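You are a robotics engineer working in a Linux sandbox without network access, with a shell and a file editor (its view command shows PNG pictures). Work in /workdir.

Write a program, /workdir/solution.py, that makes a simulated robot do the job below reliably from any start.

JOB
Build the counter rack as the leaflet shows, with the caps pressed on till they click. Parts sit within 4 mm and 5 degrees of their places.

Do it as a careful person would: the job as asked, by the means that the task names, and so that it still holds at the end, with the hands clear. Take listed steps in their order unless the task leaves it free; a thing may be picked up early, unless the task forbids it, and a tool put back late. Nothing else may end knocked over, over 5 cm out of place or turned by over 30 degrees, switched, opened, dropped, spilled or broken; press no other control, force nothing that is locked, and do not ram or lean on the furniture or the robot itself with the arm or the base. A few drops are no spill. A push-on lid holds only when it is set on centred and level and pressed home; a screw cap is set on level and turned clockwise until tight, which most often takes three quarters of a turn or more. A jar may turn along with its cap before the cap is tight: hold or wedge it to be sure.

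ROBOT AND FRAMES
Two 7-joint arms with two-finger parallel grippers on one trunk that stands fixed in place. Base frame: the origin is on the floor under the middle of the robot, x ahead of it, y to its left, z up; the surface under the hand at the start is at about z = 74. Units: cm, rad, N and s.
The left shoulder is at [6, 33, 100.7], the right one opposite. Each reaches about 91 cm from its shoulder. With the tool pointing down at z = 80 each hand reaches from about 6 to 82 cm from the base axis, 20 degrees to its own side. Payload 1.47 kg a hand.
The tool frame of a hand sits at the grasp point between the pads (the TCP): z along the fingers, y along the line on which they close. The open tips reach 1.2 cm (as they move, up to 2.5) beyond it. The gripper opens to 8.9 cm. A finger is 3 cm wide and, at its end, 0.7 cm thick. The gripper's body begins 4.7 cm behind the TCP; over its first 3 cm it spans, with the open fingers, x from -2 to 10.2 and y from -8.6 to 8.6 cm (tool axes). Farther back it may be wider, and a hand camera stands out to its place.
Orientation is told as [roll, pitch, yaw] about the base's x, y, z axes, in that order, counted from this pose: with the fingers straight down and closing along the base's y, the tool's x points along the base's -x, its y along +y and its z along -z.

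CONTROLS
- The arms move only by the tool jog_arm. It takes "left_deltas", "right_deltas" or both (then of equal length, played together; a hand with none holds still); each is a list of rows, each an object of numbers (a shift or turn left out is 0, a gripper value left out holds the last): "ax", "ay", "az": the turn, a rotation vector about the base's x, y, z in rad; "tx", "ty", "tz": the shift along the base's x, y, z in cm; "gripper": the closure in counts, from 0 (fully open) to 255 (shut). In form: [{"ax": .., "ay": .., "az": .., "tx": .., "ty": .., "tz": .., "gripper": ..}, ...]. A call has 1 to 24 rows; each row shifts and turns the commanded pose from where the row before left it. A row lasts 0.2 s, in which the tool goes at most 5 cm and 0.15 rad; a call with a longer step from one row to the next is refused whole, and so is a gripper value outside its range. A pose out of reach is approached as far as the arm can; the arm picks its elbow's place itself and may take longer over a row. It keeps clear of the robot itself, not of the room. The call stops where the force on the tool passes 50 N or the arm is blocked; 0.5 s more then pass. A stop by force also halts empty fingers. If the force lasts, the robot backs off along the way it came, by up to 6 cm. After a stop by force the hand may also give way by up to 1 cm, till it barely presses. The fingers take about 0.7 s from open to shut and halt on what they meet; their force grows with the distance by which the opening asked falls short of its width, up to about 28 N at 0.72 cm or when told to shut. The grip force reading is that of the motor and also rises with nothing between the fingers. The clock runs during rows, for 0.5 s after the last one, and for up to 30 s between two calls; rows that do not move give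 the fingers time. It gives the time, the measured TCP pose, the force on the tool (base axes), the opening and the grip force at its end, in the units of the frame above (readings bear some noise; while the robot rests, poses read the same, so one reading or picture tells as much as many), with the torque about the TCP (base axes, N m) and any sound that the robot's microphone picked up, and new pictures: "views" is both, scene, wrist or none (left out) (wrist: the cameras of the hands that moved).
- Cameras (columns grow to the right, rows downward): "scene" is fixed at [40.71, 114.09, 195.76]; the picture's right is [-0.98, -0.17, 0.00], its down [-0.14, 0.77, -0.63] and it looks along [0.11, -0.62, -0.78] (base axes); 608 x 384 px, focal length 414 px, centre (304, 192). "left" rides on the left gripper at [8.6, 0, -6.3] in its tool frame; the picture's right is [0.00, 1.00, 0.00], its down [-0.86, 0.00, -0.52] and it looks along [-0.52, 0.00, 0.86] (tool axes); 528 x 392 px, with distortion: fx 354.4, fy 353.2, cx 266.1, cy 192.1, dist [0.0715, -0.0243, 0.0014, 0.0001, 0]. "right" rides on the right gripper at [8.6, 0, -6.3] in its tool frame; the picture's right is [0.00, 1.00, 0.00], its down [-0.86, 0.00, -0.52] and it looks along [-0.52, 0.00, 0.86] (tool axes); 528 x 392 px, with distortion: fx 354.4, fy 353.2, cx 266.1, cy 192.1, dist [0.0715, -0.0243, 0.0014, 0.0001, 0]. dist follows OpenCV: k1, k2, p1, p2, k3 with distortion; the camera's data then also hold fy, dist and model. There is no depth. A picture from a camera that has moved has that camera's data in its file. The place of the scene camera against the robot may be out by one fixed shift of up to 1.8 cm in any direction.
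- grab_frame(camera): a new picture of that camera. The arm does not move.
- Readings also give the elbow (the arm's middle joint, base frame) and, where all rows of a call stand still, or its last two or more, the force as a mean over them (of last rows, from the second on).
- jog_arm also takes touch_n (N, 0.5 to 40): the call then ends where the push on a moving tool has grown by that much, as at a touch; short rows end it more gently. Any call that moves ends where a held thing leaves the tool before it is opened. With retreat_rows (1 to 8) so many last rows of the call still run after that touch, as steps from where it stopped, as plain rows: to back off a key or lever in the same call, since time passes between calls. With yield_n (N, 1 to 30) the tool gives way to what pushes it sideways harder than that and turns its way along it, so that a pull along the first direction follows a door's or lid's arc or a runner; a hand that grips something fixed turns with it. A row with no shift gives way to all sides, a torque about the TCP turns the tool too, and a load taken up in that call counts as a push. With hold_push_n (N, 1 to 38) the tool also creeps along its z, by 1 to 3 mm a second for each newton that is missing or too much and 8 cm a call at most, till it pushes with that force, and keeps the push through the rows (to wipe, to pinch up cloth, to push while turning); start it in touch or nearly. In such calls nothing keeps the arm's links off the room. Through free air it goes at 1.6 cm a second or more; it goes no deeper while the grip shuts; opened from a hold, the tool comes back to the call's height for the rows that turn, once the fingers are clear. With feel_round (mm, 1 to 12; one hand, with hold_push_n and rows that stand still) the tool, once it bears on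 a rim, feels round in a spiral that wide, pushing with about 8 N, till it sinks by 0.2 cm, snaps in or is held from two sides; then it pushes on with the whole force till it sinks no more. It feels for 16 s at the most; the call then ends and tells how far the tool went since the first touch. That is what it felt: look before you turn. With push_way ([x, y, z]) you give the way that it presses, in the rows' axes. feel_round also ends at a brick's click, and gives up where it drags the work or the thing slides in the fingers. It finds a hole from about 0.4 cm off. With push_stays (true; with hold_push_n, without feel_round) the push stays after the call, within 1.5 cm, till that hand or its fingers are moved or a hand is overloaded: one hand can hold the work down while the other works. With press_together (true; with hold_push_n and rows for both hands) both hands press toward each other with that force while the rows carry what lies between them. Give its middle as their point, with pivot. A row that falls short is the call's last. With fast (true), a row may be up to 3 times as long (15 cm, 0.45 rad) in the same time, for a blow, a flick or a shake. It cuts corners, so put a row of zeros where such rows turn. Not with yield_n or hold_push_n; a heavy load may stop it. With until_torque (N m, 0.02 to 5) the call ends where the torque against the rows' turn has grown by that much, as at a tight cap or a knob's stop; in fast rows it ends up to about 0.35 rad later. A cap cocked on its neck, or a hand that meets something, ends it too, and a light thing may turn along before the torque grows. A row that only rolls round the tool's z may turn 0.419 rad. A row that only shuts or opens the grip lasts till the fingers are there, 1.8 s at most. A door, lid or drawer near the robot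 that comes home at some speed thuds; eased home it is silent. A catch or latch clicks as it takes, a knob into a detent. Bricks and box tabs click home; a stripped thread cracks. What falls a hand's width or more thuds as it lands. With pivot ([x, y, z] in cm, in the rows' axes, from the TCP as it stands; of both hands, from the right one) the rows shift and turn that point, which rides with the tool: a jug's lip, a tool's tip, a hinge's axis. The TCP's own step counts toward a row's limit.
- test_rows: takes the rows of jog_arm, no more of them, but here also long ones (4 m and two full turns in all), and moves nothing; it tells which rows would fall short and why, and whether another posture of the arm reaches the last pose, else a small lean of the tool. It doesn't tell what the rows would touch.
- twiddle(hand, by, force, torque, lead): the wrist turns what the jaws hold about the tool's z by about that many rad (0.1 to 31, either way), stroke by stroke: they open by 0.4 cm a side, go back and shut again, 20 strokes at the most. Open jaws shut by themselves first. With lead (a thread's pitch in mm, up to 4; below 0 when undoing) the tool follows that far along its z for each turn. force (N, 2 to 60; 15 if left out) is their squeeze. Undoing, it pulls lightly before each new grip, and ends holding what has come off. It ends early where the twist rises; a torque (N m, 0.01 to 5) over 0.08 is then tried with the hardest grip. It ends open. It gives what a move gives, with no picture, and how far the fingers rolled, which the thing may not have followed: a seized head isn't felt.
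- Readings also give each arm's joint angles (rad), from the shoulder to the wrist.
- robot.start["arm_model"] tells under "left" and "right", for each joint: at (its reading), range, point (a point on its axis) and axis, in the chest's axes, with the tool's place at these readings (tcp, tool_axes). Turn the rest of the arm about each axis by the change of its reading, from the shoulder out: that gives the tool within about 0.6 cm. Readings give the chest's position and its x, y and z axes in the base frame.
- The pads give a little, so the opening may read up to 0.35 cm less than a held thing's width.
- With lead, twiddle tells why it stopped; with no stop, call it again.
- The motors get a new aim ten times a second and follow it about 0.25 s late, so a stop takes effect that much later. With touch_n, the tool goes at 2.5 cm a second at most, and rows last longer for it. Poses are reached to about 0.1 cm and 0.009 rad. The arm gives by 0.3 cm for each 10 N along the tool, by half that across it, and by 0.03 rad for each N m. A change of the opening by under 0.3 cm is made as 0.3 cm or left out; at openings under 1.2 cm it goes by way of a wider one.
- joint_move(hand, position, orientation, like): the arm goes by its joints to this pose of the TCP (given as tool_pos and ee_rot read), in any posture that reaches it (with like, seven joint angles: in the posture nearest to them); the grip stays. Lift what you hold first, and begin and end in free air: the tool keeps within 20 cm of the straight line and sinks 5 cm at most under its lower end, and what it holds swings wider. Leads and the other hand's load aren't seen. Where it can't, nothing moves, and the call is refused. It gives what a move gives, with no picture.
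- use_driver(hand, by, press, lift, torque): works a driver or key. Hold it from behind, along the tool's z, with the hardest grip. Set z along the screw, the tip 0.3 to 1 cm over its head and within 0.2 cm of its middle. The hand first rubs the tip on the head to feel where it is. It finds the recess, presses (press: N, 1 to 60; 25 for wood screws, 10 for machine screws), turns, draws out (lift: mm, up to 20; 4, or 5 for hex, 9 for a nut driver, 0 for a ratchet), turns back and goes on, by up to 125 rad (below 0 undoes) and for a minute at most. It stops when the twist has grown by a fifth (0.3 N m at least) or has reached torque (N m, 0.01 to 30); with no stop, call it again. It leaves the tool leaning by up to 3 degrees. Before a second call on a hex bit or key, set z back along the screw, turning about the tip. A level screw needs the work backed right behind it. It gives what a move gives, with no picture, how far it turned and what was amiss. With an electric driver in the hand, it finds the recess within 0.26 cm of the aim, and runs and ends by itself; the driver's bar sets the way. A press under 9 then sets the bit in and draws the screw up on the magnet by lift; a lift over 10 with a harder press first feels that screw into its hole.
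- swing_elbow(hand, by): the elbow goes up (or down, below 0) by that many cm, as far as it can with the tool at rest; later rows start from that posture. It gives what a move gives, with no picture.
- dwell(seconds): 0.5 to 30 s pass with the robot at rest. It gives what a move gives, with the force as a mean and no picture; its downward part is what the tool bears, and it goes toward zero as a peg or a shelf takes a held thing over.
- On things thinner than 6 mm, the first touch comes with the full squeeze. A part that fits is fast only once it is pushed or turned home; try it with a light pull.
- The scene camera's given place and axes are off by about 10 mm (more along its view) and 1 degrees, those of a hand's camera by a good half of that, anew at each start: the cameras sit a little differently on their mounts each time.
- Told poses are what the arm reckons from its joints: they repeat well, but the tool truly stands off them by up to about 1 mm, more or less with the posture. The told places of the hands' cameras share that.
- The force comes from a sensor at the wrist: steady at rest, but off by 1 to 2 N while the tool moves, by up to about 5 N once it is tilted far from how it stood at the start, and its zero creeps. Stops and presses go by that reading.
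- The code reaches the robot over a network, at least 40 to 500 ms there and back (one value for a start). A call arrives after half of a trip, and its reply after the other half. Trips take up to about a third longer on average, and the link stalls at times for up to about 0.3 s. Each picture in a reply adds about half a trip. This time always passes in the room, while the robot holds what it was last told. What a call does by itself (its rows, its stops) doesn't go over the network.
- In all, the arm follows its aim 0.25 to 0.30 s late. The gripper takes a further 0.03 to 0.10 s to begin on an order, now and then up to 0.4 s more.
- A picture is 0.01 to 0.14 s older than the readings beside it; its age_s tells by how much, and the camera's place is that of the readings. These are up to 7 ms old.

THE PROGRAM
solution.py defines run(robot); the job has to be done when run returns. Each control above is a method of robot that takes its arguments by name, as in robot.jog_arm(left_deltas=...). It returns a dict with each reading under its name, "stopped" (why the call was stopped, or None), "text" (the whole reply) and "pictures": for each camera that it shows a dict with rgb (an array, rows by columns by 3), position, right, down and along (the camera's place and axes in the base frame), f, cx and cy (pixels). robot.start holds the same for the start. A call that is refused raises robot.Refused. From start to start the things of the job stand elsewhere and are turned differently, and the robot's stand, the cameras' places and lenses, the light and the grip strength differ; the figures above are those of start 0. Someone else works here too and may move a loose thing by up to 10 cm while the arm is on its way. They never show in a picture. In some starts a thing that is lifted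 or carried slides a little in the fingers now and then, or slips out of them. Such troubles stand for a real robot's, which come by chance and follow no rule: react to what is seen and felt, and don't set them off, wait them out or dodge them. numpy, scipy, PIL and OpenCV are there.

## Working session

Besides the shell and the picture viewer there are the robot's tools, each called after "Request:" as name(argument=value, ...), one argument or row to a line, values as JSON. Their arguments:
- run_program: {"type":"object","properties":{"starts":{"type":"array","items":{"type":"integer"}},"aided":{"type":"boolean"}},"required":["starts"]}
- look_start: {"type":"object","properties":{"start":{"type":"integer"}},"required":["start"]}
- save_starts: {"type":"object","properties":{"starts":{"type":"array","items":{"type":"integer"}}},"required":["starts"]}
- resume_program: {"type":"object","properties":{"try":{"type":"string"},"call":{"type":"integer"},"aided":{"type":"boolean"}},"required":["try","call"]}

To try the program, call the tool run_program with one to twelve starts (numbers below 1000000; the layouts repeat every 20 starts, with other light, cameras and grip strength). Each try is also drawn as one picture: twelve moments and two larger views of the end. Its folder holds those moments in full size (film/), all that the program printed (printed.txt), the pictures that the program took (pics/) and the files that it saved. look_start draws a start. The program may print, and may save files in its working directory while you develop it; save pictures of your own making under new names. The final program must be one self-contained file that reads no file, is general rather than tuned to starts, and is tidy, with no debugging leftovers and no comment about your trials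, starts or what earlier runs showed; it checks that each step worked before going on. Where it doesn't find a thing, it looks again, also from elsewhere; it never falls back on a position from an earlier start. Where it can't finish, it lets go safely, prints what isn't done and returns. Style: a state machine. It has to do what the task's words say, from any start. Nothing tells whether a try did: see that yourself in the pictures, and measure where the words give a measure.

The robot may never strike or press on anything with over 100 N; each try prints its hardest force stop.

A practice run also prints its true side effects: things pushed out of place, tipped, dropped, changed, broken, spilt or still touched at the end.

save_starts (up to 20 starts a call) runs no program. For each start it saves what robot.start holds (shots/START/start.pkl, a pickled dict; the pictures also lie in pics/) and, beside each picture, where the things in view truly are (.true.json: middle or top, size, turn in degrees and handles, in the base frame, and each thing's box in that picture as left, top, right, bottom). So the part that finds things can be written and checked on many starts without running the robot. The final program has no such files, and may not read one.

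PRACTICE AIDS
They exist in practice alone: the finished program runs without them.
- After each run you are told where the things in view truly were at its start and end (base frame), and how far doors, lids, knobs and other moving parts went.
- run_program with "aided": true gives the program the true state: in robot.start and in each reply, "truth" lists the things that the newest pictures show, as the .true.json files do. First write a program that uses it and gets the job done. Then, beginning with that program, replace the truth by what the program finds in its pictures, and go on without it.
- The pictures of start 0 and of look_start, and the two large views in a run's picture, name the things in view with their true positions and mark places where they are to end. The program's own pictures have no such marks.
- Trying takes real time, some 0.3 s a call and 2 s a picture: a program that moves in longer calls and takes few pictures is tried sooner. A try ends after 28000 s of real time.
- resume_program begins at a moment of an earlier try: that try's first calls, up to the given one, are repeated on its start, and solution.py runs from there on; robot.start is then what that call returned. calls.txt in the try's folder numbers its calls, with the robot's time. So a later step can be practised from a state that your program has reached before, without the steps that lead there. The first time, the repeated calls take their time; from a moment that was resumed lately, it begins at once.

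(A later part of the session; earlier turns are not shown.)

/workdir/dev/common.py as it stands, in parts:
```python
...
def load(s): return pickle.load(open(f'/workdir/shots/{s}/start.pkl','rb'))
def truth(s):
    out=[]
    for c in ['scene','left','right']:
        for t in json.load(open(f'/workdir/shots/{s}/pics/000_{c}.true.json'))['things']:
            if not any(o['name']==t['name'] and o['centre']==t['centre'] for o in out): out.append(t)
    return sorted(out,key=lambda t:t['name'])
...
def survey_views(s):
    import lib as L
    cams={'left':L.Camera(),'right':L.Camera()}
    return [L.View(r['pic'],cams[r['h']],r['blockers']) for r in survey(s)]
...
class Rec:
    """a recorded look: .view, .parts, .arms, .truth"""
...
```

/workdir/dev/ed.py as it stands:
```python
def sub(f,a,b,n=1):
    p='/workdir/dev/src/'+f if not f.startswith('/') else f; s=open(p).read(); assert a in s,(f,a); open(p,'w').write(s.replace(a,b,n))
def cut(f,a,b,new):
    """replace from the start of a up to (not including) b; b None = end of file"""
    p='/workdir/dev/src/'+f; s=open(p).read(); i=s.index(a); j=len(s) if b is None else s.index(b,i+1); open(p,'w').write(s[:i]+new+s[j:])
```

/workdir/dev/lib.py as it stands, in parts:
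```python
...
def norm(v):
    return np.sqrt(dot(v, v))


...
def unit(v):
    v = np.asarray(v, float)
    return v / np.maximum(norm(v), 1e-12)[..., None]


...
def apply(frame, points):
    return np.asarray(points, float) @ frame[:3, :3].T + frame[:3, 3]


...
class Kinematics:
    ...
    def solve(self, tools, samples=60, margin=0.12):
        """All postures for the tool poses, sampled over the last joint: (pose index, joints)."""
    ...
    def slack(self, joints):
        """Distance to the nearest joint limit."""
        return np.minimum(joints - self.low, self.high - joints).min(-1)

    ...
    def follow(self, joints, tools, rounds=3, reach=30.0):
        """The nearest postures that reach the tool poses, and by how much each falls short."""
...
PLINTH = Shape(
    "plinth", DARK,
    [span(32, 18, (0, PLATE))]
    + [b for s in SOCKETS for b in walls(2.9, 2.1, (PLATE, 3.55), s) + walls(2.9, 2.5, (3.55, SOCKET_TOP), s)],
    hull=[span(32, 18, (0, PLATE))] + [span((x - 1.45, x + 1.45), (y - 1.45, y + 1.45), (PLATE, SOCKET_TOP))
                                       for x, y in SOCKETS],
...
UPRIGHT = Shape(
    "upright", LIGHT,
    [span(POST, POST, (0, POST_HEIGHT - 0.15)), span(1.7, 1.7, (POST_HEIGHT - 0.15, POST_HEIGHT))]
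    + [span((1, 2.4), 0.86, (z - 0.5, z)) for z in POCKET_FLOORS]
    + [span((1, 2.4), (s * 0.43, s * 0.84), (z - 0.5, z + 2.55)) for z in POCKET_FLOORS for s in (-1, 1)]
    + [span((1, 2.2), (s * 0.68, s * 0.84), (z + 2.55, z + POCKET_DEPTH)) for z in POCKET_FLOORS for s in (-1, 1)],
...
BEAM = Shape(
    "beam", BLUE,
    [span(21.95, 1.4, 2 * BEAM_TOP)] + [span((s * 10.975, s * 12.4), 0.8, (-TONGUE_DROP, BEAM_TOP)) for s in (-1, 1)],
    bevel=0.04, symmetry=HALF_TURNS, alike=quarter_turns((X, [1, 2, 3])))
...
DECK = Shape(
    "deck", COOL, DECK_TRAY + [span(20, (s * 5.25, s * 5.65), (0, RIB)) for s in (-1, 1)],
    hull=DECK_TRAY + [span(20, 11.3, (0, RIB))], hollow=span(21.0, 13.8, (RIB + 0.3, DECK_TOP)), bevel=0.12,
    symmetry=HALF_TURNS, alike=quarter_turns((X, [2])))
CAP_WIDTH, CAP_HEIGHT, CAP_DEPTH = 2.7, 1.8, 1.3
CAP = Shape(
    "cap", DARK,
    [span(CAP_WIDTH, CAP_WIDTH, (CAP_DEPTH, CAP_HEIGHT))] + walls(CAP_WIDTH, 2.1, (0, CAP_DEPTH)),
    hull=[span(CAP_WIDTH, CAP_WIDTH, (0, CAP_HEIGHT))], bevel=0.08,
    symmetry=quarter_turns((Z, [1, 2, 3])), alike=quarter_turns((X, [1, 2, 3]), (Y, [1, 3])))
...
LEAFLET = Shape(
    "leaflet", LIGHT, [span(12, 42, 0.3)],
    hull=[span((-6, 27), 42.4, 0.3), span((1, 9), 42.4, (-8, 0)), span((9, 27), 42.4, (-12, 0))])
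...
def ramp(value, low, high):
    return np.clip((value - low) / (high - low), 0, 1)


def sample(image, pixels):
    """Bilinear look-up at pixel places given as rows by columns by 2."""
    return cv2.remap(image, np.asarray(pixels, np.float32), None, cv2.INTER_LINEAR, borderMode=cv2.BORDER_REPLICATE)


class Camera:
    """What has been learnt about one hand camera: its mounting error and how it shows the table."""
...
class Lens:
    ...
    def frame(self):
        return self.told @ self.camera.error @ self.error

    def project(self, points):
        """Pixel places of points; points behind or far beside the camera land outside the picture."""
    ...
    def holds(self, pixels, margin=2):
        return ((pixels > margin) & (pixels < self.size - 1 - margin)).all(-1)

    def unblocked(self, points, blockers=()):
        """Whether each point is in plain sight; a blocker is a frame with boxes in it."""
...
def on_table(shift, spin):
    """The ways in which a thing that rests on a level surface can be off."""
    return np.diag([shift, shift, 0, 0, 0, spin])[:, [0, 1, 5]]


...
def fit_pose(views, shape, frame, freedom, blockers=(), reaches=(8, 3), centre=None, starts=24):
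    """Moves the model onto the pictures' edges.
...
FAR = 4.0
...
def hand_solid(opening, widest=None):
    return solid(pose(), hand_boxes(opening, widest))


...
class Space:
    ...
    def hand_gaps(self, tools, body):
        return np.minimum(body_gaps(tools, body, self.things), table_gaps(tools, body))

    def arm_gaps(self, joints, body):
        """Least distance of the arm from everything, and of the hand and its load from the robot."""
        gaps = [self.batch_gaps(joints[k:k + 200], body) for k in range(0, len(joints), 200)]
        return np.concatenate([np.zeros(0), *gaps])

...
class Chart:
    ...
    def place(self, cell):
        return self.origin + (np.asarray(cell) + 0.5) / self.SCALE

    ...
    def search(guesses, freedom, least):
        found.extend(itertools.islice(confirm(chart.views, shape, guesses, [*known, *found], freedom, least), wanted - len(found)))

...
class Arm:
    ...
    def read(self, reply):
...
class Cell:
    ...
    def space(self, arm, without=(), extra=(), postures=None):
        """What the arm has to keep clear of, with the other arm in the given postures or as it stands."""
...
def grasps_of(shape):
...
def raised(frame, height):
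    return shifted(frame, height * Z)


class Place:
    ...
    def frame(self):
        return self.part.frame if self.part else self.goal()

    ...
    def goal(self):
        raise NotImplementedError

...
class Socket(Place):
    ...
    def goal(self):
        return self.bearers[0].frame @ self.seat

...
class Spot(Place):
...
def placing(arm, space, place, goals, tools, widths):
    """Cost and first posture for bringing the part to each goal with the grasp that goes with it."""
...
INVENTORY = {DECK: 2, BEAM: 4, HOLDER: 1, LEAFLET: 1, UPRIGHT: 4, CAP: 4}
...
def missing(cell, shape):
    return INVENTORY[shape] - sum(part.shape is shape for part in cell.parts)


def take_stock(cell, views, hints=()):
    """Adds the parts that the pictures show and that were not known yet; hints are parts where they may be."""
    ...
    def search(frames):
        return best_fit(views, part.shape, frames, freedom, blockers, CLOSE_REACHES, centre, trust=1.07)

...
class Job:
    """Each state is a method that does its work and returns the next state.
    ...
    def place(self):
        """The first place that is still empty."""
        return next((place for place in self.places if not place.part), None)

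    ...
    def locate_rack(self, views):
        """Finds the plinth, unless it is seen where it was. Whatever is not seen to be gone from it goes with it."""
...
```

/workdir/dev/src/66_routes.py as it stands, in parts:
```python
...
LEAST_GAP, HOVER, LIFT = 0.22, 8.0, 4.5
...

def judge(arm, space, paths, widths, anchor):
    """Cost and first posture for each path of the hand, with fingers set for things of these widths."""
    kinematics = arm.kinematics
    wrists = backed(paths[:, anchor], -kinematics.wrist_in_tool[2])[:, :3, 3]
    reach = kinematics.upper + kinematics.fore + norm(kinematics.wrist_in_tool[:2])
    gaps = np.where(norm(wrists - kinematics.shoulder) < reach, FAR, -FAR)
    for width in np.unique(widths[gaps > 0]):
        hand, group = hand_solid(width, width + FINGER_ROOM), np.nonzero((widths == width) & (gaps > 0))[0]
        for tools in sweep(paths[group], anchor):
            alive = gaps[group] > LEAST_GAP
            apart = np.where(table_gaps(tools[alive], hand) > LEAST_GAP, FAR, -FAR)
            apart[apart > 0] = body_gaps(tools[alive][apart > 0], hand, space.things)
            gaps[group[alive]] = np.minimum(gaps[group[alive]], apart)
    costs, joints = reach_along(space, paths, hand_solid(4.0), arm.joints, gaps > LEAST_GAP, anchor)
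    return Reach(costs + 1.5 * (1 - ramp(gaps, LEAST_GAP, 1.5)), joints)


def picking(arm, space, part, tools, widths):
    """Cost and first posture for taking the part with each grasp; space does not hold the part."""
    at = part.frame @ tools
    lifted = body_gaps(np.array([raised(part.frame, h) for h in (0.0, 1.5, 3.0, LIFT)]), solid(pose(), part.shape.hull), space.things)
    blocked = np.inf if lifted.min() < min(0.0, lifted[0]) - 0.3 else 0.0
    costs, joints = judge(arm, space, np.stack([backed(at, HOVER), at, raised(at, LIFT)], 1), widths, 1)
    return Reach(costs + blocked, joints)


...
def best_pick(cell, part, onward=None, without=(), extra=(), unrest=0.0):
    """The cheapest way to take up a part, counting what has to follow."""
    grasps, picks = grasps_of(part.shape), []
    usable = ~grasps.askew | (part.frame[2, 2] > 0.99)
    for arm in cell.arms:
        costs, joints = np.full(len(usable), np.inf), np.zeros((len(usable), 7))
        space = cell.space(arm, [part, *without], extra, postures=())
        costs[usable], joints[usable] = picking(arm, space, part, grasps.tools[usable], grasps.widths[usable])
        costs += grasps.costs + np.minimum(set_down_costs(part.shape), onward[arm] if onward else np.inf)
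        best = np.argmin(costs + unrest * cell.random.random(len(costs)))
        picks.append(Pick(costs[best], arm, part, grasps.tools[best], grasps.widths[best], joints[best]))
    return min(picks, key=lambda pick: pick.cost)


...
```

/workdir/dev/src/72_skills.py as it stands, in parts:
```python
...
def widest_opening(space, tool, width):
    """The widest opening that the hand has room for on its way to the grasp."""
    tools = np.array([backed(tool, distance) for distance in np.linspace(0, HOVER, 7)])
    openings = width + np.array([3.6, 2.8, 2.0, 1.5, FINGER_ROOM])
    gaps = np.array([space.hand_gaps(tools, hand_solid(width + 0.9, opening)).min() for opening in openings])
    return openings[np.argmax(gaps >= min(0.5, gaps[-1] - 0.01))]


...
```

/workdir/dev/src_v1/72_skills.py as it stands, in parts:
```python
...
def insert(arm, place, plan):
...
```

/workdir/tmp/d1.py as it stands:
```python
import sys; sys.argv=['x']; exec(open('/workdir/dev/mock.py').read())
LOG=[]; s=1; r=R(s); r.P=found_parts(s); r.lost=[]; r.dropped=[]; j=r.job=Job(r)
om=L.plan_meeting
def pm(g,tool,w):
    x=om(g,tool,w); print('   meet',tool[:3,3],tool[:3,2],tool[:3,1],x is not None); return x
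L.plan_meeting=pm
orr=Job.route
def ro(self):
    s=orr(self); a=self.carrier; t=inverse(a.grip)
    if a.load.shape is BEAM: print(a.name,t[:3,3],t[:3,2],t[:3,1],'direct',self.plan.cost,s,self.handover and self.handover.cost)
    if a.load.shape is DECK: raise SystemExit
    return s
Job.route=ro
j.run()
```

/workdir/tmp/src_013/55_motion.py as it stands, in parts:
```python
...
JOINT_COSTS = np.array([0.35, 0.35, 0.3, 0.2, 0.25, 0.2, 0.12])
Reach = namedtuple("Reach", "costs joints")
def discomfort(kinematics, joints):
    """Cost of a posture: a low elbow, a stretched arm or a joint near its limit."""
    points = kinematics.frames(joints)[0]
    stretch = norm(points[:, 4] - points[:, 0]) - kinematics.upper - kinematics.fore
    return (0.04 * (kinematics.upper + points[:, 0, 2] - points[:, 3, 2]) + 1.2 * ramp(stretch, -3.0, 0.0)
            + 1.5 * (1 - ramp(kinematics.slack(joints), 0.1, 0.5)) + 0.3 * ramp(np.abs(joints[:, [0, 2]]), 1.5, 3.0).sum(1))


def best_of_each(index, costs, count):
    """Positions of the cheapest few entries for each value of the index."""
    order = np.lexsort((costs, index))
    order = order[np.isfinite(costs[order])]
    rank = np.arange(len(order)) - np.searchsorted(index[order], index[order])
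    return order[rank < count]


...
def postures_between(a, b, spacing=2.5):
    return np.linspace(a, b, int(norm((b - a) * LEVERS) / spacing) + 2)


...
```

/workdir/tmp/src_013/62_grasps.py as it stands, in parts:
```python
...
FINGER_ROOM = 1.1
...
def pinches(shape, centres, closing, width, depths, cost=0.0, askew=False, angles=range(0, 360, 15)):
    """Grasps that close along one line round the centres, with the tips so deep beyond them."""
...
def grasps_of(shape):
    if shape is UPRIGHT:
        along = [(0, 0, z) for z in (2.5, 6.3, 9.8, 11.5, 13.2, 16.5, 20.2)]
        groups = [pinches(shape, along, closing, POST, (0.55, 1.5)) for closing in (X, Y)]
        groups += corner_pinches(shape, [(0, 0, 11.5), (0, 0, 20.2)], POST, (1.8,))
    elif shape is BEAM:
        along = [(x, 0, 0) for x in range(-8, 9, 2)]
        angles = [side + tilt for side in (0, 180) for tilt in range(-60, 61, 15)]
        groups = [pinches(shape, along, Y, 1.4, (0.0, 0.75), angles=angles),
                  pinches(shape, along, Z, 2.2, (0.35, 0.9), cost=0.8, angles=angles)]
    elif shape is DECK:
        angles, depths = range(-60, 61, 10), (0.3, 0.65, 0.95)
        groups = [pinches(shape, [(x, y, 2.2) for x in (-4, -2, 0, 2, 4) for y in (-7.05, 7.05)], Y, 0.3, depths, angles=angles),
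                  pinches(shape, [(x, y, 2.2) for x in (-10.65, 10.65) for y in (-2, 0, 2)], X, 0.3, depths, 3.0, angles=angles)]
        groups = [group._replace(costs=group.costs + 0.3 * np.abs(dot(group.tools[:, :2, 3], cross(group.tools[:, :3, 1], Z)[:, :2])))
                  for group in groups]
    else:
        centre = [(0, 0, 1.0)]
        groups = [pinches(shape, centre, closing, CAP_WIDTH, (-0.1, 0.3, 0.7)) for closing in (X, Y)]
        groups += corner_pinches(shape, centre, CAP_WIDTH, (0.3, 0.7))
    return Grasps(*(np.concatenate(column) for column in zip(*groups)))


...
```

```bash
cd /workdir; export OMP_NUM_THREADS=1 OPENBLAS_NUM_THREADS=1; cat >> tmp/d1.py <<'E'
E
python3 - <<'E'
s=open('/workdir/tmp/d1.py').read()
s=s.replace("    if a.load.shape is DECK","""    if a.load.shape is BEAM:
        G=grasps_of(BEAM)
        for arm in self.cell.arms:
            c=placing(arm,self.cell.space(arm,(),postures=()),self.place,self.place.goal(),G.tools,G.widths).costs
            print('      ',arm.name,[(G.tools[k,:3,3].round(1).tolist(),G.tools[k,:3,2].round(1).tolist(),round(c[k],1)) for k in np.argsort(c)[:4] if np.isfinite(c[k])],np.isfinite(c).sum())
    if a.load.shape is DECK""")
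open('/workdir/tmp/d1.py','w').write(s)
E
python3 tmp/d1.py | sed 's/np.float64//g'; sed -n 1,122p dev/src/55_motion.py
```

```text
The far left upright is in.
The far right upright is in.
The near left upright is in.
   meet [-0.5   0.   21.07] [ 0.5  -0.   -0.87] [0. 1. 0.] True
The near right upright is in.
   meet [-9.51  0.   -0.87] [0.87 0.   0.5 ] [0. 1. 0.] True
right [4.   0.   1.75] [ 0. -0. -1.] [ 0.  1. -0.] direct inf State.HAND_OVER 15.287752151489258
       left [([-0.4, -1.5, 0.0], [0.3, 1.0, 0.0], (6.4)), ([-0.6, -2.1, 0.0], [0.3, 1.0, 0.0], (6.4))] 2
       right [([2.0, -1.6, 0.0], [0.0, 1.0, 0.0], (5.1)), ([2.0, -2.1, 0.0], [0.0, 1.0, 0.0], (5.1)), ([6.9, -1.9, 0.0], [0.5, 0.9, 0.0], (5.8)), ([5.4, -2.1, 0.0], [0.3, 1.0, 0.0], (5.9))] 14
   meet [9.51 0.   0.87] [-0.87  0.   -0.5 ] [0. 1. 0.] True
left [-9.51 -0.   -0.87] [ 0.87 -0.    0.5 ] [0. 1. 0.] direct inf State.HAND_OVER 15.549181938171387
       left [([-5.4, -2.1, 0.0], [-0.3, 1.0, 0.0], (5.2)), ([-5.6, -1.5, 0.0], [-0.3, 1.0, 0.0], (5.2)), ([-6.9, -1.9, 0.0], [-0.5, 0.9, 0.0], (5.4)), ([2.0, -1.6, 0.0], [0.0, 1.0, 0.0], (5.4))] 14
       right [] 0
   meet [-5.23  0.   -1.23] [0.71 0.   0.71] [0. 1. 0.] True
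right [9.51 0.   0.87] [-0.87  0.   -0.5 ] [0. 1. 0.] direct inf State.HAND_OVER 15.416540145874023
       left [] 0
       right [([2.0, -1.6, 0.0], [0.0, 1.0, 0.0], (5.3)), ([2.0, -2.1, 0.0], [0.0, 1.0, 0.0], (5.3)), ([6.9, -1.9, 0.0], [0.5, 0.9, 0.0], (5.9)), ([5.4, -2.1, 0.0], [0.3, 1.0, 0.0], (6.0))] 14
   meet [ 2.  -1.6  0. ] [0. 1. 0.] [0. 0. 1.] True
left [-5.23 -0.   -1.23] [0.71 0.   0.71] [-0.  1. -0.] direct inf State.HAND_OVER 11.592236518859863
       left [([-5.4, -2.1, 0.0], [-0.3, 1.0, 0.0], (5.6)), ([-5.6, -1.5, 0.0], [-0.3, 1.0, 0.0], (5.6)), ([-6.9, -1.9, 0.0], [-0.5, 0.9, 0.0], (5.7)), ([-4.0, -2.1, 0.0], [0.0, 1.0, 0.0], (5.9))] 14
       right [([2.0, -2.1, 0.0], [0.0, 1.0, 0.0], (5.8)), ([2.0, -1.6, 0.0], [0.0, 1.0, 0.0], (5.8)), ([-1.4, -2.1, 0.0], [-0.3, 1.0, 0.0], (6.9))] 3
right [ 2.  -1.6  0. ] [-0.  1. -0.] [-0.  0.  1.] direct 5.633821546202796 State.INSERT 11.592236518859863
       left [] 0
       right [([2.0, -1.6, 0.0], [0.0, 1.0, 0.0], (5.6)), ([2.0, -2.1, 0.0], [0.0, 1.0, 0.0], (5.6)), ([6.9, -1.9, 0.0], [0.5, 0.9, 0.0], (6.3)), ([-4.0, -2.1, 0.0], [0.0, 1.0, 0.0], (6.3))] 14
The lower far beam is in.
right [ 2.   -0.    1.75] [-0. -0. -1.] [ 0.  1. -0.] direct 1.4165308191309605 State.INSERT 11.592236518859863
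       left [([-5.5, 0.0, 1.7], [-0.3, 0.0, -1.0], (1.0)), ([-5.4, 0.0, 2.4], [-0.3, 0.0, -1.0], (1.0)), ([-2.0, 0.0, 2.5], [-0.0, 0.0, -1.0], (1.0)), ([-2.0, 0.0, 1.7], [-0.0, 0.0, -1.0], (1.0))] 150
       right [([5.5, 0.0, 1.7], [0.3, -0.0, -1.0], (1.1)), ([5.4, 0.0, 2.4], [0.3, -0.0, -1.0], (1.1)), ([0.6, 0.0, 2.4], [-0.3, 0.0, -1.0], (1.2)), ([-5.4, 0.0, 2.4], [-0.3, 0.0, -1.0], (1.3))] 147
The lower near beam is in.
# --------------------------------------------------------------------------------------
# Postures and paths
# --------------------------------------------------------------------------------------

LEVERS = np.array([70.0, 70.0, 50.0, 50.0, 32.0, 32.0, 14.0])
JOINT_COSTS = np.array([0.35, 0.35, 0.3, 0.2, 0.25, 0.2, 0.12])
Reach = namedtuple("Reach", "costs joints")


def discomfort(kinematics, joints):
    """Cost of a posture: a low elbow, a stretched arm or a joint near its limit."""
    points = kinematics.frames(joints)[0]
    stretch = norm(points[:, 4] - points[:, 0]) - kinematics.upper - kinematics.fore
    return (0.04 * (kinematics.upper + points[:, 0, 2] - points[:, 3, 2]) + 1.2 * ramp(stretch, -3.0, 0.0)
            + 1.5 * (1 - ramp(kinematics.slack(joints), 0.1, 0.5)) + 0.3 * ramp(np.abs(joints[:, [0, 2]]), 1.5, 3.0).sum(1))


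def best_of_each(index, costs, count):
    """Positions of the cheapest few entries for each value of the index."""
    order = np.lexsort((costs, index))
    order = order[np.isfinite(costs[order])]
    rank = np.arange(len(order)) - np.searchsorted(index[order], index[order])
    return order[rank < count]


def reach_along(space, paths, body, present, wanted=None, anchor=-1):
    """For each path of tool poses, its cost and the posture to begin it in.

    The postures are sought at one pose of the path, the anchor, and followed to both of its ends.
    """
    kinematics, anchor = space.kinematics, anchor % paths.shape[1]
    wanted = np.arange(len(paths)) if wanted is None else np.nonzero(wanted)[0]
    result = Reach(np.full(len(paths), np.inf), np.zeros((len(paths), 7)))
    index, joints = kinematics.solve(paths[wanted, anchor], 48)
    if not len(index):
        return result
    index, costs = wanted[index], discomfort(kinematics, joints) + np.abs(joints - present) @ JOINT_COSTS
    keep = best_of_each(index, costs + 1.5 * np.random.default_rng(0).random(len(costs)), 10)
    index, joints, costs = index[keep], joints[keep], costs[keep]
    gaps = space.arm_gaps(joints, body)
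    keep = best_of_each(index, np.where(gaps > 0.3, costs - 0.3 * gaps, np.inf), 3)
    index, joints, costs, gaps = index[keep], joints[keep], costs[keep], gaps[keep]
    if not len(index):
        return result
    for steps in (range(anchor + 1, paths.shape[1]), range(anchor - 1, -1, -1)):
        now = joints
        for step in steps:
            before, (now, short) = now, kinematics.follow(now, paths[index, step], 4)
            failed = (short > 0.05) | (kinematics.slack(now) < 0.1) | (np.abs(now - before).max(1) > 0.9)
            gaps = np.where(failed, -FAR, np.minimum(gaps, space.arm_gaps(now, body)))
    costs = np.where(gaps > 0.3, costs + 0.3 * (FAR - gaps), np.inf)
    keep = best_of_each(index, costs, 1)
    result.costs[index[keep]], result.joints[index[keep]] = costs[keep], now[keep]
    return result


def postures_between(a, b, spacing=2.5):
    return np.linspace(a, b, int(norm((b - a) * LEVERS) / spacing) + 2)


def find_path(space, body, start, goal, clearance, limits):
    """Postures that lead from start to goal by straight moves of the joints, or None.

    The path keeps its clearance, except near an end that has less. The limits are the least x and
    the greatest distance to either side that the hand may have.
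    """
    kinematics, ends, random = space.kinematics, np.array([start, goal]), np.random.default_rng(1)

    def room(joints):
        x, y = kinematics.frames(joints)[2][:, :2, 3].T
        return np.min([space.gaps(joints, body), x - limits[0], limits[1] - np.abs(y)], 0)

    at_ends = room(ends)

    def clear(joints):
        allowed = at_ends - 0.3 + 0.08 * cdist(joints * LEVERS, ends * LEVERS)
        return room(joints) >= np.minimum(clearance, allowed.min(1))

    def edge_clear(a, b):
        joints = postures_between(a, b)
        return clear(joints[::5]).all() and clear(joints).all()

    if edge_clear(start, goal):
        return [goal]
    nodes, known = ends, {(0, 1): False}
    for spread, stray in ((0.05, 0.0), (0.25, 0.0), (0.1, 8.0), (0.5, 4.0), (0.9, 0.0)):
        line = start + np.clip(random.uniform(-0.3, 1.3, (60, 1)), 0, 1) * (goal - start)
        lifts = random.uniform(0, 1, (60, 1)) * random.uniform((-12, -8, 4), (4, 8, 24), (60, 3)) + random.normal(0, stray, (60, 3))
        fresh = kinematics.follow(line, shifted(kinematics.frames(line)[2], lifts))[0] + random.normal(0, spread, (60, 7))
        fresh = np.clip(fresh, kinematics.low + 0.15, kinematics.high - 0.15)
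        nodes = np.vstack([nodes, fresh[clear(fresh)]])
        weights = cdist(nodes * LEVERS, nodes * LEVERS) + 25.0
        for (a, b), free in known.items():
            weights[a, b] = weights[b, a] = weights[a, b] if free else np.inf
        for _ in range(70):
            lengths, previous = dijkstra(weights, indices=1, return_predecessors=True)
            if not np.isfinite(lengths[0]):
                break
            route = [0]
            while route[-1] != 1:
                route.append(previous[route[-1]])
            for a, b in itertools.pairwise(route):
                edge = (min(a, b), max(a, b))
                if edge not in known:
                    known[edge] = edge_clear(nodes[a], nodes[b])
                if not known[edge]:
                    weights[a, b] = weights[b, a] = np.inf
                    break
            else:
                return list(nodes[route[1:]])
    return None


def short_moves(kinematics, start, goal, longest):
    """The straight move of the joints, cut into pieces that each keep the tool near its own line."""
    places = kinematics.frames(np.linspace(start, goal, 15))[2][:, :3, 3]
    astray = norm(places - np.linspace(places[0], places[-1], 15)).max()
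    sink = min(places[0, 2], places[-1, 2]) - places[:, 2].min()
    if astray < 12 and sink < 3 and np.abs(goal - start).max() < longest:
        return [goal]
    middle = (start + goal) / 2
    return short_moves(kinematics, start, middle, longest) + short_moves(kinematics, middle, goal, longest)
```

```bash
cd /workdir; cat tmp/m_a.txt | tail -3; python3 - <<'E'
import sys; sys.path.insert(0,'dev')
from ed import *
cut('55_motion.py','def reach_along(','def postures_between(','''def reach_along(space, paths, body, present, wanted=None, anchor=-1):
    """For each path of tool poses, its cost and the posture to begin it in.

    The postures are sought at one pose of the path, the anchor, and followed to both of its ends.
    The cheapest are tried first and, where none of them will do, some of all the others.
    """
    kinematics, anchor = space.kinematics, anchor % paths.shape[1]
    wanted = np.arange(len(paths)) if wanted is None else np.nonzero(wanted)[0]
    result = Reach(np.full(len(paths), np.inf), np.zeros((len(paths), 7)))
    index, joints = kinematics.solve(paths[wanted, anchor], 48)
    index, costs = wanted[index], discomfort(kinematics, joints) + np.abs(joints - present) @ JOINT_COSTS
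    untried = np.ones(len(index), bool)
    for spread in (1.5, 30.0):
        untried &= np.isinf(result.costs[index])
        keep = best_of_each(index, np.where(untried, costs + spread * np.random.default_rng(0).random(len(costs)), np.inf), 10)
        untried[keep] = False
        gaps = space.arm_gaps(joints[keep], body)
        roomy = best_of_each(index[keep], np.where(gaps > 0.3, costs[keep] - 0.3 * gaps, np.inf), 3)
        keep, gaps = keep[roomy], gaps[roomy]
        if len(keep):
            on_the_way, first = follow_paths(space, paths[index[keep]], anchor, body, joints[keep])
            gaps = np.minimum(gaps, on_the_way)
            totals = np.where(gaps > 0.3, costs[keep] + 0.3 * (FAR - gaps), np.inf)
            best = best_of_each(index[keep], totals, 1)
            result.costs[index[keep[best]]], result.joints[index[keep[best]]] = totals[best], first[best]
    return result


''')
sub('55_motion.py','def reach_along(','''def follow_paths(space, paths, anchor, body, joints):
    """From the postures at the anchors of the paths: the least gap on the way, and the first posture."""
    kinematics, gaps = space.kinematics, np.full(len(joints), FAR)
    for steps in (range(anchor + 1, paths.shape[1]), range(anchor - 1, -1, -1)):
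        now = joints
        for step in steps:
            before, (now, short) = now, kinematics.follow(now, paths[:, step], 4)
            failed = (short > 0.05) | (kinematics.slack(now) < 0.1) | (np.abs(now - before).max(1) > 0.9)
            gaps = np.where(failed, -FAR, np.minimum(gaps, space.arm_gaps(now, body)))
    return gaps, now


def reach_along(''')
sub('66_routes.py','''def judge(arm, space, paths, widths, anchor):
    """Cost and first posture for each path of the hand, with fingers set for things of these widths."""''','''def judge(arm, space, paths, widths, anchor, daring=0.0):
    """Cost and first posture for each path of the hand, with fingers set for things of these widths.

    At a high cost, the hand may come closer to things than it should by as much as daring.
    """''')
sub('66_routes.py','alive = gaps[group] > LEAST_GAP\n','alive = gaps[group] > LEAST_GAP - daring\n')
sub('66_routes.py','''arm.joints, gaps > LEAST_GAP, anchor)
    return Reach(costs + 1.5 * (1 - ramp(gaps, LEAST_GAP, 1.5)), joints)''','''arm.joints, gaps > LEAST_GAP - daring, anchor)
    return Reach(costs + 1.5 * (1 - ramp(gaps, LEAST_GAP, 1.5)) + 60 * np.maximum(LEAST_GAP - gaps, 0), joints)''')
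sub('66_routes.py','def picking(arm, space, part, tools, widths):','def picking(arm, space, part, tools, widths, daring):')
sub('66_routes.py','raised(at, LIFT)], 1), widths, 1)','raised(at, LIFT)], 1), widths, 1, daring)')
sub('66_routes.py','grasps.widths[usable])\n        costs +=','grasps.widths[usable], daring)\n        costs +=')
sub('66_routes.py','''    """The cheapest way to take up a part, counting what has to follow."""
    grasps, picks = grasps_of(part.shape), []''','''    """The cheapest way to take up a part, counting what has to follow. Unrest makes the choice freer and bolder."""
    grasps, picks, daring = grasps_of(part.shape), [], min(0.15 * unrest, 0.6)''')
sub('62_grasps.py','''angles=angles),
                  pinches(shape, along, Z''','''angles=angles),
                  pinches(shape, along, Y, 1.4, (-0.35,), cost=3.0, angles=range(-30, 31, 15)),
                  pinches(shape, along, Z''')
sub('72_skills.py','''    openings = width + np.array([3.6, 2.8, 2.0, 1.5, FINGER_ROOM])
    gaps = np.array([space.hand_gaps(tools, hand_solid(width + 0.9, opening)).min() for opening in openings])
    return openings[np.argmax(gaps >= min(0.5, gaps[-1] - 0.01))]''','''    openings = width + np.array([3.6, 2.8, 2.0, 1.5, FINGER_ROOM, 0.7])
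    gaps = np.array([space.hand_gaps(tools, hand_solid(width + 0.7, opening)).min() for opening in openings])
    return openings[np.argmax(gaps >= min(0.5, max(gaps[-2], min(gaps[-1], 0.1)) - 0.01))]''')
E
python3 dev/build.py; export OMP_NUM_THREADS=1 OPENBLAS_NUM_THREADS=1; (timeout 570 python3 dev/mock.py 6 1 16 > tmp/m_a.txt 2>&1 & timeout 570 python3 dev/mock.py 0 9 18 19 > tmp/m_b.txt 2>&1; wait); cat tmp/m_a.txt tmp/m_b.txt
```

```text
9 cpu 71s robot 1090s pics 117 |uL3i1|uL2i2|uL2i1|uL4i2|bL8i3|bR5i2|dR4i2|bL6i2|bL4i1|dL4i2|cL3i2 PL25 |cL4i2 PL25 |cL3i2 PL0 |cL4i2 PR0  ['The rack is built.'] []
18 cpu 63s robot 1200s pics 126 |bR30S|uL3i2|uL3i2|uL3i1|uL9Hi1|bL12Hi5^1.2|bL2i1|dL4i2|bR5i3|bR2i1|dR3i2|cL4i2 PL25 |cR4i2 PR25 |cR4i2 PL0 |cL7i2 PR0  ['The rack is built.'] []
19 cpu 66s robot 1085s pics 120 |cL28S|uL3i2|uL3i2|uL3i1|uL3i2|bL6i3|bR4i1|dR3i1|bR5i3|bR8i4^1.2|dL5i1|cL3i2 PL25 |cR4i2 PR-25 |cR4i3 PL0 |cL3i2 PR0  ['The rack is built.'] []
6 cpu 73s robot 1209s pics 129 |uL3i1|uL9Hi1|uL3i1|uL8Hi2|bR13Hi5^1.2|bR6i1|dR5i2|bR13Hi2|bR3i1|dL5i1|cL3i2 PL25 |cR4i2 PR25 |cL3i2 PL0 |cL3i2 PR0  ['The rack is built.'] []
/workdir/dev/lib.py:1458: UserWarning: Gimbal lock detected. Setting third angle to zero since it is not possible to uniquely determine all angles.
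  arm.travel(postures[0])
/workdir/dev/lib.py:1359: UserWarning: Gimbal lock detected. Setting third angle to zero since it is not possible to uniquely determine all angles.
  reply = getattr(self.robot, control)(**arguments)
1 cpu 72s robot 1219s pics 126 |cL32S|uL2i1|uL6i1|uL3i1|uL9Hi1|bL13Hi6^1.2|bR4i1|dR3i1|bR4i2|bR2i1|dL5i1|cL3i2 PL25 |cR3i3 PR-25 |cL3i2 PL0 |cL3i2 PR0  ['The rack is built.'] []
16 cpu 74s robot 1238s pics 126 |cR29S|uL2i1|uL2i1|uL3i2|uL9Hi2|bL13Hi5^1.2|bR4i1|dR4i2|bR5i2|bR4i1|dL5i1|cL3i2 PL-25 |cR4i2 PR-25 |cR3i3 PL0 |cL3i2 PR0  ['The rack is built.'] []
0 cpu 59s robot 1196s pics 126 |uL3i1|uL2i2|uL6i2|uL10Hi1|bR12Hi6^1.2|bR4i1|dR4i2|bR9Hi2|bR3i1|dL5i1|cL4i3 PL25 |cR4i3 PR25 |cL3i2 PL0 |cL4i3 PR0  ['The rack is built.'] []
9 cpu 61s robot 1105s pics 117 |uL3i1|uL2i2|uL2i1|uL4i2|bL8i3|bR5i1|dR4i2|bL5i2|bR3i1|dL7i2|cL3i3 PL25 |cL4i3 PL25 |cL4i2 PL0 |cL4i2 PL0  ['The rack is built.'] []
18 cpu 81s robot 1221s pics 126 |bR30S|uL3i2|uL3i2|uL3i1|uL9Hi2|bL12Hi5^1.2|bL2i1|dL4i2|bR5i3|bR2i1|dR3i2|cL4i2 PL25 |cR3i2 PR25 |cR4i2 PL0 |cL6i2 PR0  ['The rack is built.'] []
19 cpu 54s robot 1085s pics 120 |cL28S|uL2i2|uL3i2|uL3i1|uL3i2|bL6i3|bR3i2|dR5i1|bR5i2|bR8i4^1.2|dL5i1|cL3i2 PL25 |cR4i2 PR25 |cL3i2 PL0 |cR3i2 PR0  ['The rack is built.'] []
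```

```bash
cd /workdir; ls runs | tr '\n' ' '; ls dev tmp | tr '\n' ' '; grep -l "take_stock" tmp/*.py dev/*.py; grep -h " stock " runs/013_*/log.txt | cut -c1-150
```

```text
002_start0 003_start0 004_start7 005_start7 006_start0 006_start1 006_start14 006_start2 007_start10 007_start13 007_start15 007_start16 007_start17 007_start18 007_start19 007_start3 007_start4 007_start5 007_start8 007_start9 008_start0 008_start12 008_start2 008_start9 009_start12 010_start12 011_start12 012_start13 012_start9 013_start0 013_start12 013_start18 013_start2 013_start6 013_start9 dev: base.py build.py common.py ed.py exp_base.py lib.py log.py mock.py resume.py sl src src_v1  tmp: _resume.py a.png b.png c.png c1.py c2.py cam7.pkl d1.py d2.py d6.pkl d6.py e.py e1.py e2.py found0.pkl found1.pkl found10.pkl found13.pkl found14.pkl found15.pkl found16.pkl found17.pkl found18.pkl found19.pkl found2.pkl found3.pkl found4.pkl found5.pkl found8.pkl found9.pkl l1.py l1_a.pkl l1_b.pkl l1a.txt l2.py l3.py l4 m0.txt m1.py m1.txt m_a.txt m_b.txt o1 o2 p1.py p1_a.pkl p1_b.pkl p1a.txt p2.py s1.py sc0.png sc1.png sc2.png sc3.png src_013 t1.py t10.py t11.py t12.py t13.py t14.py t15.py t16.py t17.py t2.py t20.py t21.py t3.py t30.py t4.py t5.py t6.py t7.py t8.py t9.py v.py v2.py v3.py x_cap.py x_ramp.py z.py tmp/t21.py
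tmp/t9.py
dev/lib.py
dev/log.py
dev/mock.py
[27 44s]   stock [3, 27] d[69.8 32.2 75.4] d[ 54.  -42.3  75.4] b[ 67.7 -20.9  75.1] b[ 67.6 -28.8  75.1] b[ 66.6 -15.4  75.1] b[ 68.9 -24.6  75.1] h[
[513 1098s]   stock [486, 513]
[548 1164s]   stock [517, 548]
[582 1230s]   stock [552, 582]
[614 1311s]   stock [586, 614]
[645 1380s]   stock [618, 645]
[681 1458s]   stock [649, 681]
[27 36s]   stock [4, 27] d[ 65.6 -43.6  75.4] d[70.7 37.  75.4] b[ 69.  -15.   75.1] b[ 71.  -24.4  75.1] b[ 67.9 -18.8  75.1] b[ 70.  -11.   75.1] h[
[28 41s]   stock [3, 28] d[65.  28.9 75.4] d[ 55.  -52.1  75.4] b[82.  -5.5 75.1] b[ 63.6 -25.8  75.1] b[ 48.3 -17.9  75.1] b[ 65.2 -31.3  75.1] h[65.
[361 717s]   stock [344, 361]
[381 756s]   stock [365, 381]
[403 795s]   stock [385, 403]
[568 1107s]   stock [532, 568] b[ 63.4 -23.1  74.7][-0. -1.  0.]
[608 1181s]   stock [573, 608]
[647 1251s]   stock [612, 647]
[27 48s]   stock [3, 27] d[ 45.8 -48.2  75.4] d[64.8 31.6 75.4] b[ 66.3 -19.8  75.1] b[ 55.6 -30.5  75.1] b[ 65.1 -25.2  75.1] b[ 36.1 -11.8  75.1] h[
[438 989s]   stock [421, 438]
[459 1034s]   stock [442, 459]
[482 1079s]   stock [463, 482]
[532 1183s]   stock [501, 532]
[565 1249s]   stock [536, 565]
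[600 1324s]   stock [569, 600]
[27 46s]   stock [3, 27] d[64.1 31.8 75.4] d[ 48.8 -47.   75.4] b[ 64.1 -23.4  75.1] b[ 65.1 -20.   75.1] b[ 68.1 -16.4  75.1] b[ 59.3 -30.4  75.1] h[
[275 617s]   stock [241, 275] b[ 64.  -23.4  75.1]
[320 707s]   stock [288, 320] b[ 64.  -23.4  75.1]
[363 787s]   stock [333, 363] b[ 64.1 -23.4  75.1]
[544 1177s]   stock [513, 544] b[ 61.  -13.4  75.1]
[27 42s]   stock [3, 27] d[ 61.7 -40.4  75.4] d[79.8 38.4 75.4] b[ 64.  -19.7  75.1] b[ 62.  -23.6  75.1] b[ 63.1 -15.1  75.1] b[61.7 -9.8 75.1] h[65.
[495 1043s]   stock [484, 495]
[773 1628s]   stock [742, 773] c[ 44.3 -26.2  75.4][-0. -1. -0.]
[901 1903s]   stock [871, 901] c[ 68.7 -17.8  74.9]
```

```bash
cd /workdir; cat tmp/t21.py; cat > tmp/sv.py <<'E'
# first-survey detection on the recorded surveys
import sys,time,glob,re; sys.path.insert(0,'/workdir/dev')
from common import *; import lib as L; from lib import *
np.set_printoptions(precision=2,suppress=True,linewidth=200)
NM={"rack upright":UPRIGHT,"rack beam":BEAM,"rack deck":DECK,"upright cap":CAP,"rack plinth":PLINTH}
for a in sys.argv[1:]:
    if '_' in a:
        s=int(a.split('start')[1])%20; lo,hi=map(int,re.search(r'stock \[(\d+), (\d+)',open(f'runs/{a}/log.txt').read()).groups())
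        cams={'left':Camera(),'right':Camera()}; views=[Rec(a,n,cams).view for n in range(lo,hi+1) if glob.glob(f'runs/{a}/rec/{n}.pkl')]
    else: s=int(a); views=survey_views(s); cams={k:c for k,c in zip(('left','right'),dict.fromkeys(v.camera for v in views))}
    class R: start=load(s); Refused=Exception
    j=Job(R()); t=time.time()
    for arm in j.cell.arms: arm.camera=cams[arm.name]
    j.locate_rack(views); take_stock(j.cell,views)
    errs=[]
    for tr in truth(s):
        if tr['name'] in NM:
            e=min((norm(apply(p.frame,p.shape.bounds.mean(1))-tr['centre']) for p in j.cell.parts if p.shape is NM[tr['name']]),default=99)
            if e>0.35: errs.append((tr['name'],tr['centre'],round(e,2)))
    print(a,'%.0fs'%(time.time()-t),'missing',[(sh.name,missing(j.cell,sh)) for sh in INVENTORY if missing(j.cell,sh)],errs,'odd',[(p.shape.name,p.centre,p.frame[2,:3]) for p in j.cell.parts if p.frame[2,2]<.999 and p.shape is not LEAFLET and not (p.shape is UPRIGHT and p.level)],flush=True)
E
export OMP_NUM_THREADS=1 OPENBLAS_NUM_THREADS=1; (timeout 570 python3 tmp/sv.py 0 1 2 3 4 5 8 9 10 013_start0 013_start12 013_start18 > tmp/m_a.txt 2>&1 & timeout 570 python3 tmp/sv.py 12 13 14 15 16 17 18 19 013_start2 013_start6 013_start9 > tmp/m_b.txt 2>&1; wait); cat tmp/m_a.txt tmp/m_b.txt
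```

```text
import sys,time; sys.path.insert(0,'/workdir/dev')
from common import *; from lib import *
np.set_printoptions(precision=2,suppress=True,linewidth=200)
class C: pass
for s in map(int,sys.argv[1:]):
    V=survey_views(s); cell=C(); cell.parts=[]; cell.blockers=lambda but:[p.blocker for p in cell.parts if p is not but]
    pl=find_plinth(cell,V); pl.done=True; cell.parts.append(pl); take_stock(cell,V); out=[]
    for sh in (UPRIGHT,BEAM,CAP,DECK):
        R=[]
        for p in cell.parts:
            if p.shape is sh:
                e=np.array([evidence(fit_pose(V,sh,f,any_way(.3,.03),cell.blockers(p),(5,3,2))) for f in turned_over(sh,p.frame)])
                R.append('%.2f:%d%s'%(e[1:].max()/e[0],1+e[1:].argmax(),'L' if abs(p.frame[2,2])<.5 else ''))
        out.append(sh.name+' '+' '.join(R))
    print(s,' | '.join(out),flush=True)
0 25s missing [] [] odd []
1 26s missing [] [] odd [('upright', array([74.28, 29.14, 77.75]), array([-0.01, -1.  ,  0.  ]))]
2 25s missing [] [] odd [('upright', array([58.72, 35.49, 77.78]), array([ 0.01, -1.  ,  0.  ]))]
3 24s missing [] [] odd []
4 20s missing [] [] odd []
5 22s missing [] [('rack deck', [63.8, -52.3, 75.4], np.float64(0.36))] odd []
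8 20s missing [] [] odd []
9 21s missing [] [] odd []
10 17s missing [] [] odd []
013_start0 18s missing [] [] odd []
013_start12 19s missing [] [] odd []
013_start18 17s missing [] [] odd [('cap', array([79.2 , 16.14, 74.9 ]), array([ 0.,  0., -1.]))]
Traceback (most recent call last):
  File "/workdir/tmp/sv.py", line 10, in <module>
    else: s=int(a); views=survey_views(s); cams={k:c for k,c in zip(('left','right'),dict.fromkeys(v.camera for v in views))}
                          ~~~~~~~~~~~~^^^
  File "/workdir/dev/common.py", line 71, in survey_views
    return [L.View(r['pic'],cams[r['h']],r['blockers']) for r in survey(s)]
                                                                 ~~~~~~^^^
  File "/workdir/dev/common.py", line 67, in survey
    return pickle.load(open(sorted(glob.glob(f'/workdir/runs/00[678]_start{s}/rec.pkl'))[-1],'rb'))
                            ~~~~~~~~~~~~~~~~~~~~~~~~~~~~~~~~~~~~~~~~~~~~~~~~~~~~~~~~~~~~^^^^
IndexError: list index out of range
```

```bash
cd /workdir; cat > tmp/cv.py <<'E'
import sys,time,glob,re; sys.path.insert(0,'/workdir/dev')
from common import *; import lib as L; from lib import *
np.set_printoptions(precision=2,suppress=True,linewidth=200)
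def ratios(views,frame,blockers,half=1.05):
    grid=np.array(list(itertools.product(np.linspace(-half, half, 7), repeat=2))); out=[]
    for view in views:
        facing = unit(view.frame[:3, 3] - apply(frame, CAP.middle)) @ frame[:3, 2]
        points = apply(frame, np.column_stack([grid, np.full(len(grid), CAP_HEIGHT * (facing > 0))]))
        pixels = view.project(points)
        if abs(facing) > 0.4 and view.holds(pixels).all() and view.unblocked(points, blockers).all():
            d,b = np.percentile(sample(cv2.blur(view.rgb, (3, 3)), pixels[None]).sum(-1), (10, 90))
            out.append('%.2f@%d'%(b/(d+1),norm(points[0]-view.frame[:3,3])))
    return out
for a in sorted(x[5:] for x in glob.glob('runs/013_*')):
    log=open(f'runs/{a}/log.txt').read()
    lo,hi=map(int,re.search(r'stock \[(\d+), (\d+)',log).groups())
    ns=sorted(int(f.split('/')[-1][:-4]) for f in glob.glob(f'runs/{a}/rec/*.pkl'))
    nxt=Rec(a,min(n for n in ns if n>hi)); cams={}
    for h in ('left','right'): cams[h]=Camera(); cams[h].error=nxt.arms[h]['error']
    views=[Rec(a,n,cams).view for n in ns if lo<=n<=hi]
    for p in nxt.parts:
        if p.shape is CAP: print(a,p.centre,*ratios(views,p.frame,[q.blocker for q in nxt.parts if q is not p]))
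    for n in re.findall(r'\[(\d+) \d+s\] +loose cap',log):
        r=Rec(a,int(n)); T=r.arms[r.h]['tool']; p=min((p for p in r.parts if p.shape is CAP),key=lambda p:norm(p.centre-apply(T,8*Z)))
        f=fit_pose([r.view],CAP,p.frame,on_table(.5,.06),(),(16,6,2)).frame
        print('    loose',n,p.frame[2,:3],ratios([r.view],f,()))
E
python3 tmp/cv.py
```

```text
013_start0 [56.64 14.51 74.9 ] 1.09@57 1.10@50 1.07@61 1.07@55 1.13@67 1.12@62 1.18@57
013_start0 [ 49.33 -16.84  74.9 ] 1.12@61 1.07@55 1.09@59 1.06@56
013_start0 [54.56  0.6  74.9 ] 1.12@58 1.11@65 1.09@58 1.18@65
013_start0 [44.38 19.4  74.9 ] 1.08@54 1.09@59 1.20@58 1.28@70 1.10@61 1.14@61
013_start12 [45.29 13.67 74.9 ] 1.05@53 1.07@52 1.07@59 1.21@64
013_start12 [55.91 24.05 74.9 ] 1.09@58 1.10@51 1.06@59 1.18@66 1.23@63
013_start12 [54.04 11.74 74.9 ] 1.09@56 1.06@50 1.08@61 1.17@67
013_start12 [50.11  3.47 74.9 ] 1.05@54 1.11@52 1.06@56 1.11@53
    loose 606 [0. 0. 1.] ['1.20@17']
    loose 646 [ 0. -0.  1.] ['1.23@17']
    loose 676 [-0. -0.  1.] ['1.18@16']
    loose 713 [-0. -0.  1.] ['1.11@16']
013_start18 [50.18  2.11 74.9 ] 1.09@55 1.15@63 1.10@55 1.11@63
013_start18 [ 53.05 -11.02  74.9 ] 1.16@60 1.13@55 1.06@60
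013_start18 [ 68.19 -21.16  74.9 ] 1.15@70 1.06@60 1.24@102 1.11@51 1.08@63 1.11@51 1.51@66 1.26@68
013_start18 [79.18 16.14 74.9 ] 1.07@52 1.11@69 1.11@54 1.31@75 1.45@78 1.36@73 1.17@58 1.28@79 1.87@97
    loose 424 [-0. -0.  1.] ['1.09@18']
    loose 443 [0. 0. 1.] ['1.13@18']
    loose 447 [ 0. -0.  1.] ['1.17@17']
    loose 470 [0. 0. 1.] ['1.13@17']
    loose 477 [ 0. -0.  1.] ['1.07@17']
    loose 496 [0. 0. 1.] ['1.06@17']
    loose 502 [ 0. -0.  1.] ['1.12@16']
    loose 519 [0. 0. 1.] ['1.03@17']
013_start2 [49.2  14.18 74.9 ] 1.08@55 1.08@60 1.08@56 1.20@73 1.04@58 1.32@56
013_start2 [51.83  4.46 74.9 ] 1.05@56 1.04@63 1.08@56 1.15@64
013_start2 [42.19 47.19 74.9 ] 1.20@55 1.07@55
013_start2 [85.44  9.56 74.9 ] 1.19@74 1.05@55 1.07@74 1.29@82 1.17@84 1.43@75 1.19@57 1.64@94
    loose 31 [ 0. -0.  1.] ['1.06@18']
    loose 49 [0. 0. 1.] ['1.04@18']
013_start6 [47.59 27.   74.9 ] 1.15@57 1.19@58 1.31@56 1.22@64 1.09@59 1.15@65 1.29@64
013_start6 [47.07 15.47 74.9 ] 1.14@54 1.09@59 1.11@57 1.25@72 1.12@63 1.14@59 1.19@58
013_start6 [48.4   4.71 74.9 ] 1.19@54 1.08@62 1.13@56 1.21@65
013_start6 [40.14 20.65 74.9 ] 1.07@53 1.09@58 1.06@59 1.14@63
    loose 669 [-0.  0.  1.] ['1.11@18']
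    loose 707 [-0.  0.  1.] ['1.22@18']
    loose 743 [-0.  0.  1.] ['1.13@18']
    loose 778 [ 0. -0.  1.] ['1.21@19']
013_start9 [44.69 25.19 74.9 ] 1.03@56 1.07@59 1.06@57 1.21@60 1.17@63 1.21@64
013_start9 [ 42.98 -13.57  74.9 ] 1.37@59 1.04@53 1.06@59 1.28@72 1.07@63
013_start9 [52.49  1.27 74.9 ] 1.25@57 1.16@65 1.11@57 1.07@52 1.10@65
013_start9 [52.56 13.22 74.9 ] 1.15@56 1.07@51 1.13@61 1.05@57 1.55@74 1.18@60
    loose 692 [0. 0. 1.] ['1.06@18']
    loose 730 [-0.  0.  1.] ['1.14@18']
    loose 777 [-0.  0.  1.] ['1.10@18']
    loose 824 [-0. -1. -0.] []
    loose 859 [ 0. -0.  1.] ['1.22@17']
    loose 904 [-0.  0.  1.] ['2.16@18']
    loose 1058 [0. 0. 1.] ['1.73@18']
    loose 1063 [0. 0. 1.] ['1.96@17']
    loose 1137 [0. 0. 1.] ['2.07@18']
    loose 1141 [0. 0. 1.] ['4.69@17']
    loose 1187 [0. 0. 1.] ['3.98@18']
    loose 1190 [0. 0. 1.] ['4.24@17']
    loose 1289 [0. 0. 1.] ['4.36@18']
    loose 1292 [0. 0. 1.] ['1.89@18']
    loose 1519 [0. 0. 1.] ['1.77@17']
    loose 1524 [0. 0. 1.] ['11.42@17']
    loose 1623 [0. 0. 1.] ['5.28@19']
```

```bash
cd /workdir; cat > tmp/cv2.py <<'E'
exec(open('/workdir/tmp/cv.py').read().split("for a in sorted")[0])
a='013_start9'
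ns=sorted(int(f.split('/')[-1][:-4]) for f in glob.glob(f'runs/{a}/rec/*.pkl'))
for lo,hi in ((742,773),(871,901)):
    nxt=Rec(a,min(n for n in ns if n>hi)); cams={}
    views=[Rec(a,n,cams).view for n in ns if lo<=n<=hi]
    for p in nxt.parts:
        if p.shape is CAP: print(a,p.centre,p.frame[2,:3],*ratios(views,p.frame,[q.blocker for q in nxt.parts if q is not p],1.05),'|',*ratios(views,p.frame,[q.blocker for q in nxt.parts if q is not p],.9))
E
python3 tmp/cv2.py
```

```text
Traceback (most recent call last):
  File "/workdir/tmp/cv2.py", line 1, in <module>
    exec(open('/workdir/tmp/cv.py').read().split("for a in sorted")[0])
    ~~~~^^^^^^^^^^^^^^^^^^^^^^^^^^^^^^^^^^^^^^^^^^^^^^^^^^^^^^^^^^^^^^^
  File "<string>", line 2, in <module>
  File "/workdir/dev/common.py", line 1, in <module>
    import pickle, json, numpy as np, cv2
  File "/workdir/tmp/cv2.py", line 5, in <module>
    nxt=Rec(a,min(n for n in ns if n>hi)); cams={}
        ^^^
NameError: name 'Rec' is not defined
```

```bash
cd /workdir; mv tmp/cv2.py tmp/capv2.py; rm -rf tmp/__pycache__; python3 tmp/capv2.py
```

```text
013_start9 [72.59 23.44 96.3 ] [0. 0. 1.] 1.08@31 1.13@46 1.08@63 1.03@49 | 1.06@31 1.04@46 1.04@63 1.01@49
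013_start9 [52.49  1.33 74.9 ] [-0.  0.  1.] 1.19@56 1.13@61 1.15@58 1.07@53 1.15@67 1.10@38 1.07@43 1.17@34 | 1.04@56 1.04@61 1.03@58 1.02@53 1.03@67 1.07@38 1.04@43 1.05@34
013_start9 [52.54 13.29 74.9 ] [ 0. -0.  1.] 1.14@56 1.06@57 1.27@67 1.17@67 1.34@61 | 1.03@56 1.04@57 1.10@67 1.02@67 1.08@61
013_start9 [ 44.35 -26.16  75.35] [-0. -1. -0.] 1.86@57 1.58@47 | 1.58@57 1.42@47
013_start9 [72.54 23.46 96.3 ] [0. 0. 1.] 1.20@52 1.03@30 1.08@49 1.03@43 | 1.04@52 1.03@30 1.04@49 1.02@43
013_start9 [72.61 -3.54 96.3 ] [0. 0. 1.] 1.88@54 1.06@40 1.10@46 1.05@27 | 1.20@54 1.04@40 1.02@45 1.05@27
013_start9 [59.54 23.43 96.3 ] [0. 0. 1.] 1.25@42 1.07@30 1.09@43 1.07@40 | 1.04@42 1.04@30 1.02@44 1.03@40
013_start9 [ 68.72 -17.85  74.9 ] [-0.  0.  1.] 5.88@63 2.75@59 1.90@48 2.47@66 1.78@53 5.20@67 4.35@71 7.34@46 1.71@39 6.11@45 | 4.53@63 2.21@59 2.00@48 1.93@66 2.21@53 4.78@67 3.41@71 5.12@46 1.45@39 4.57@45
```

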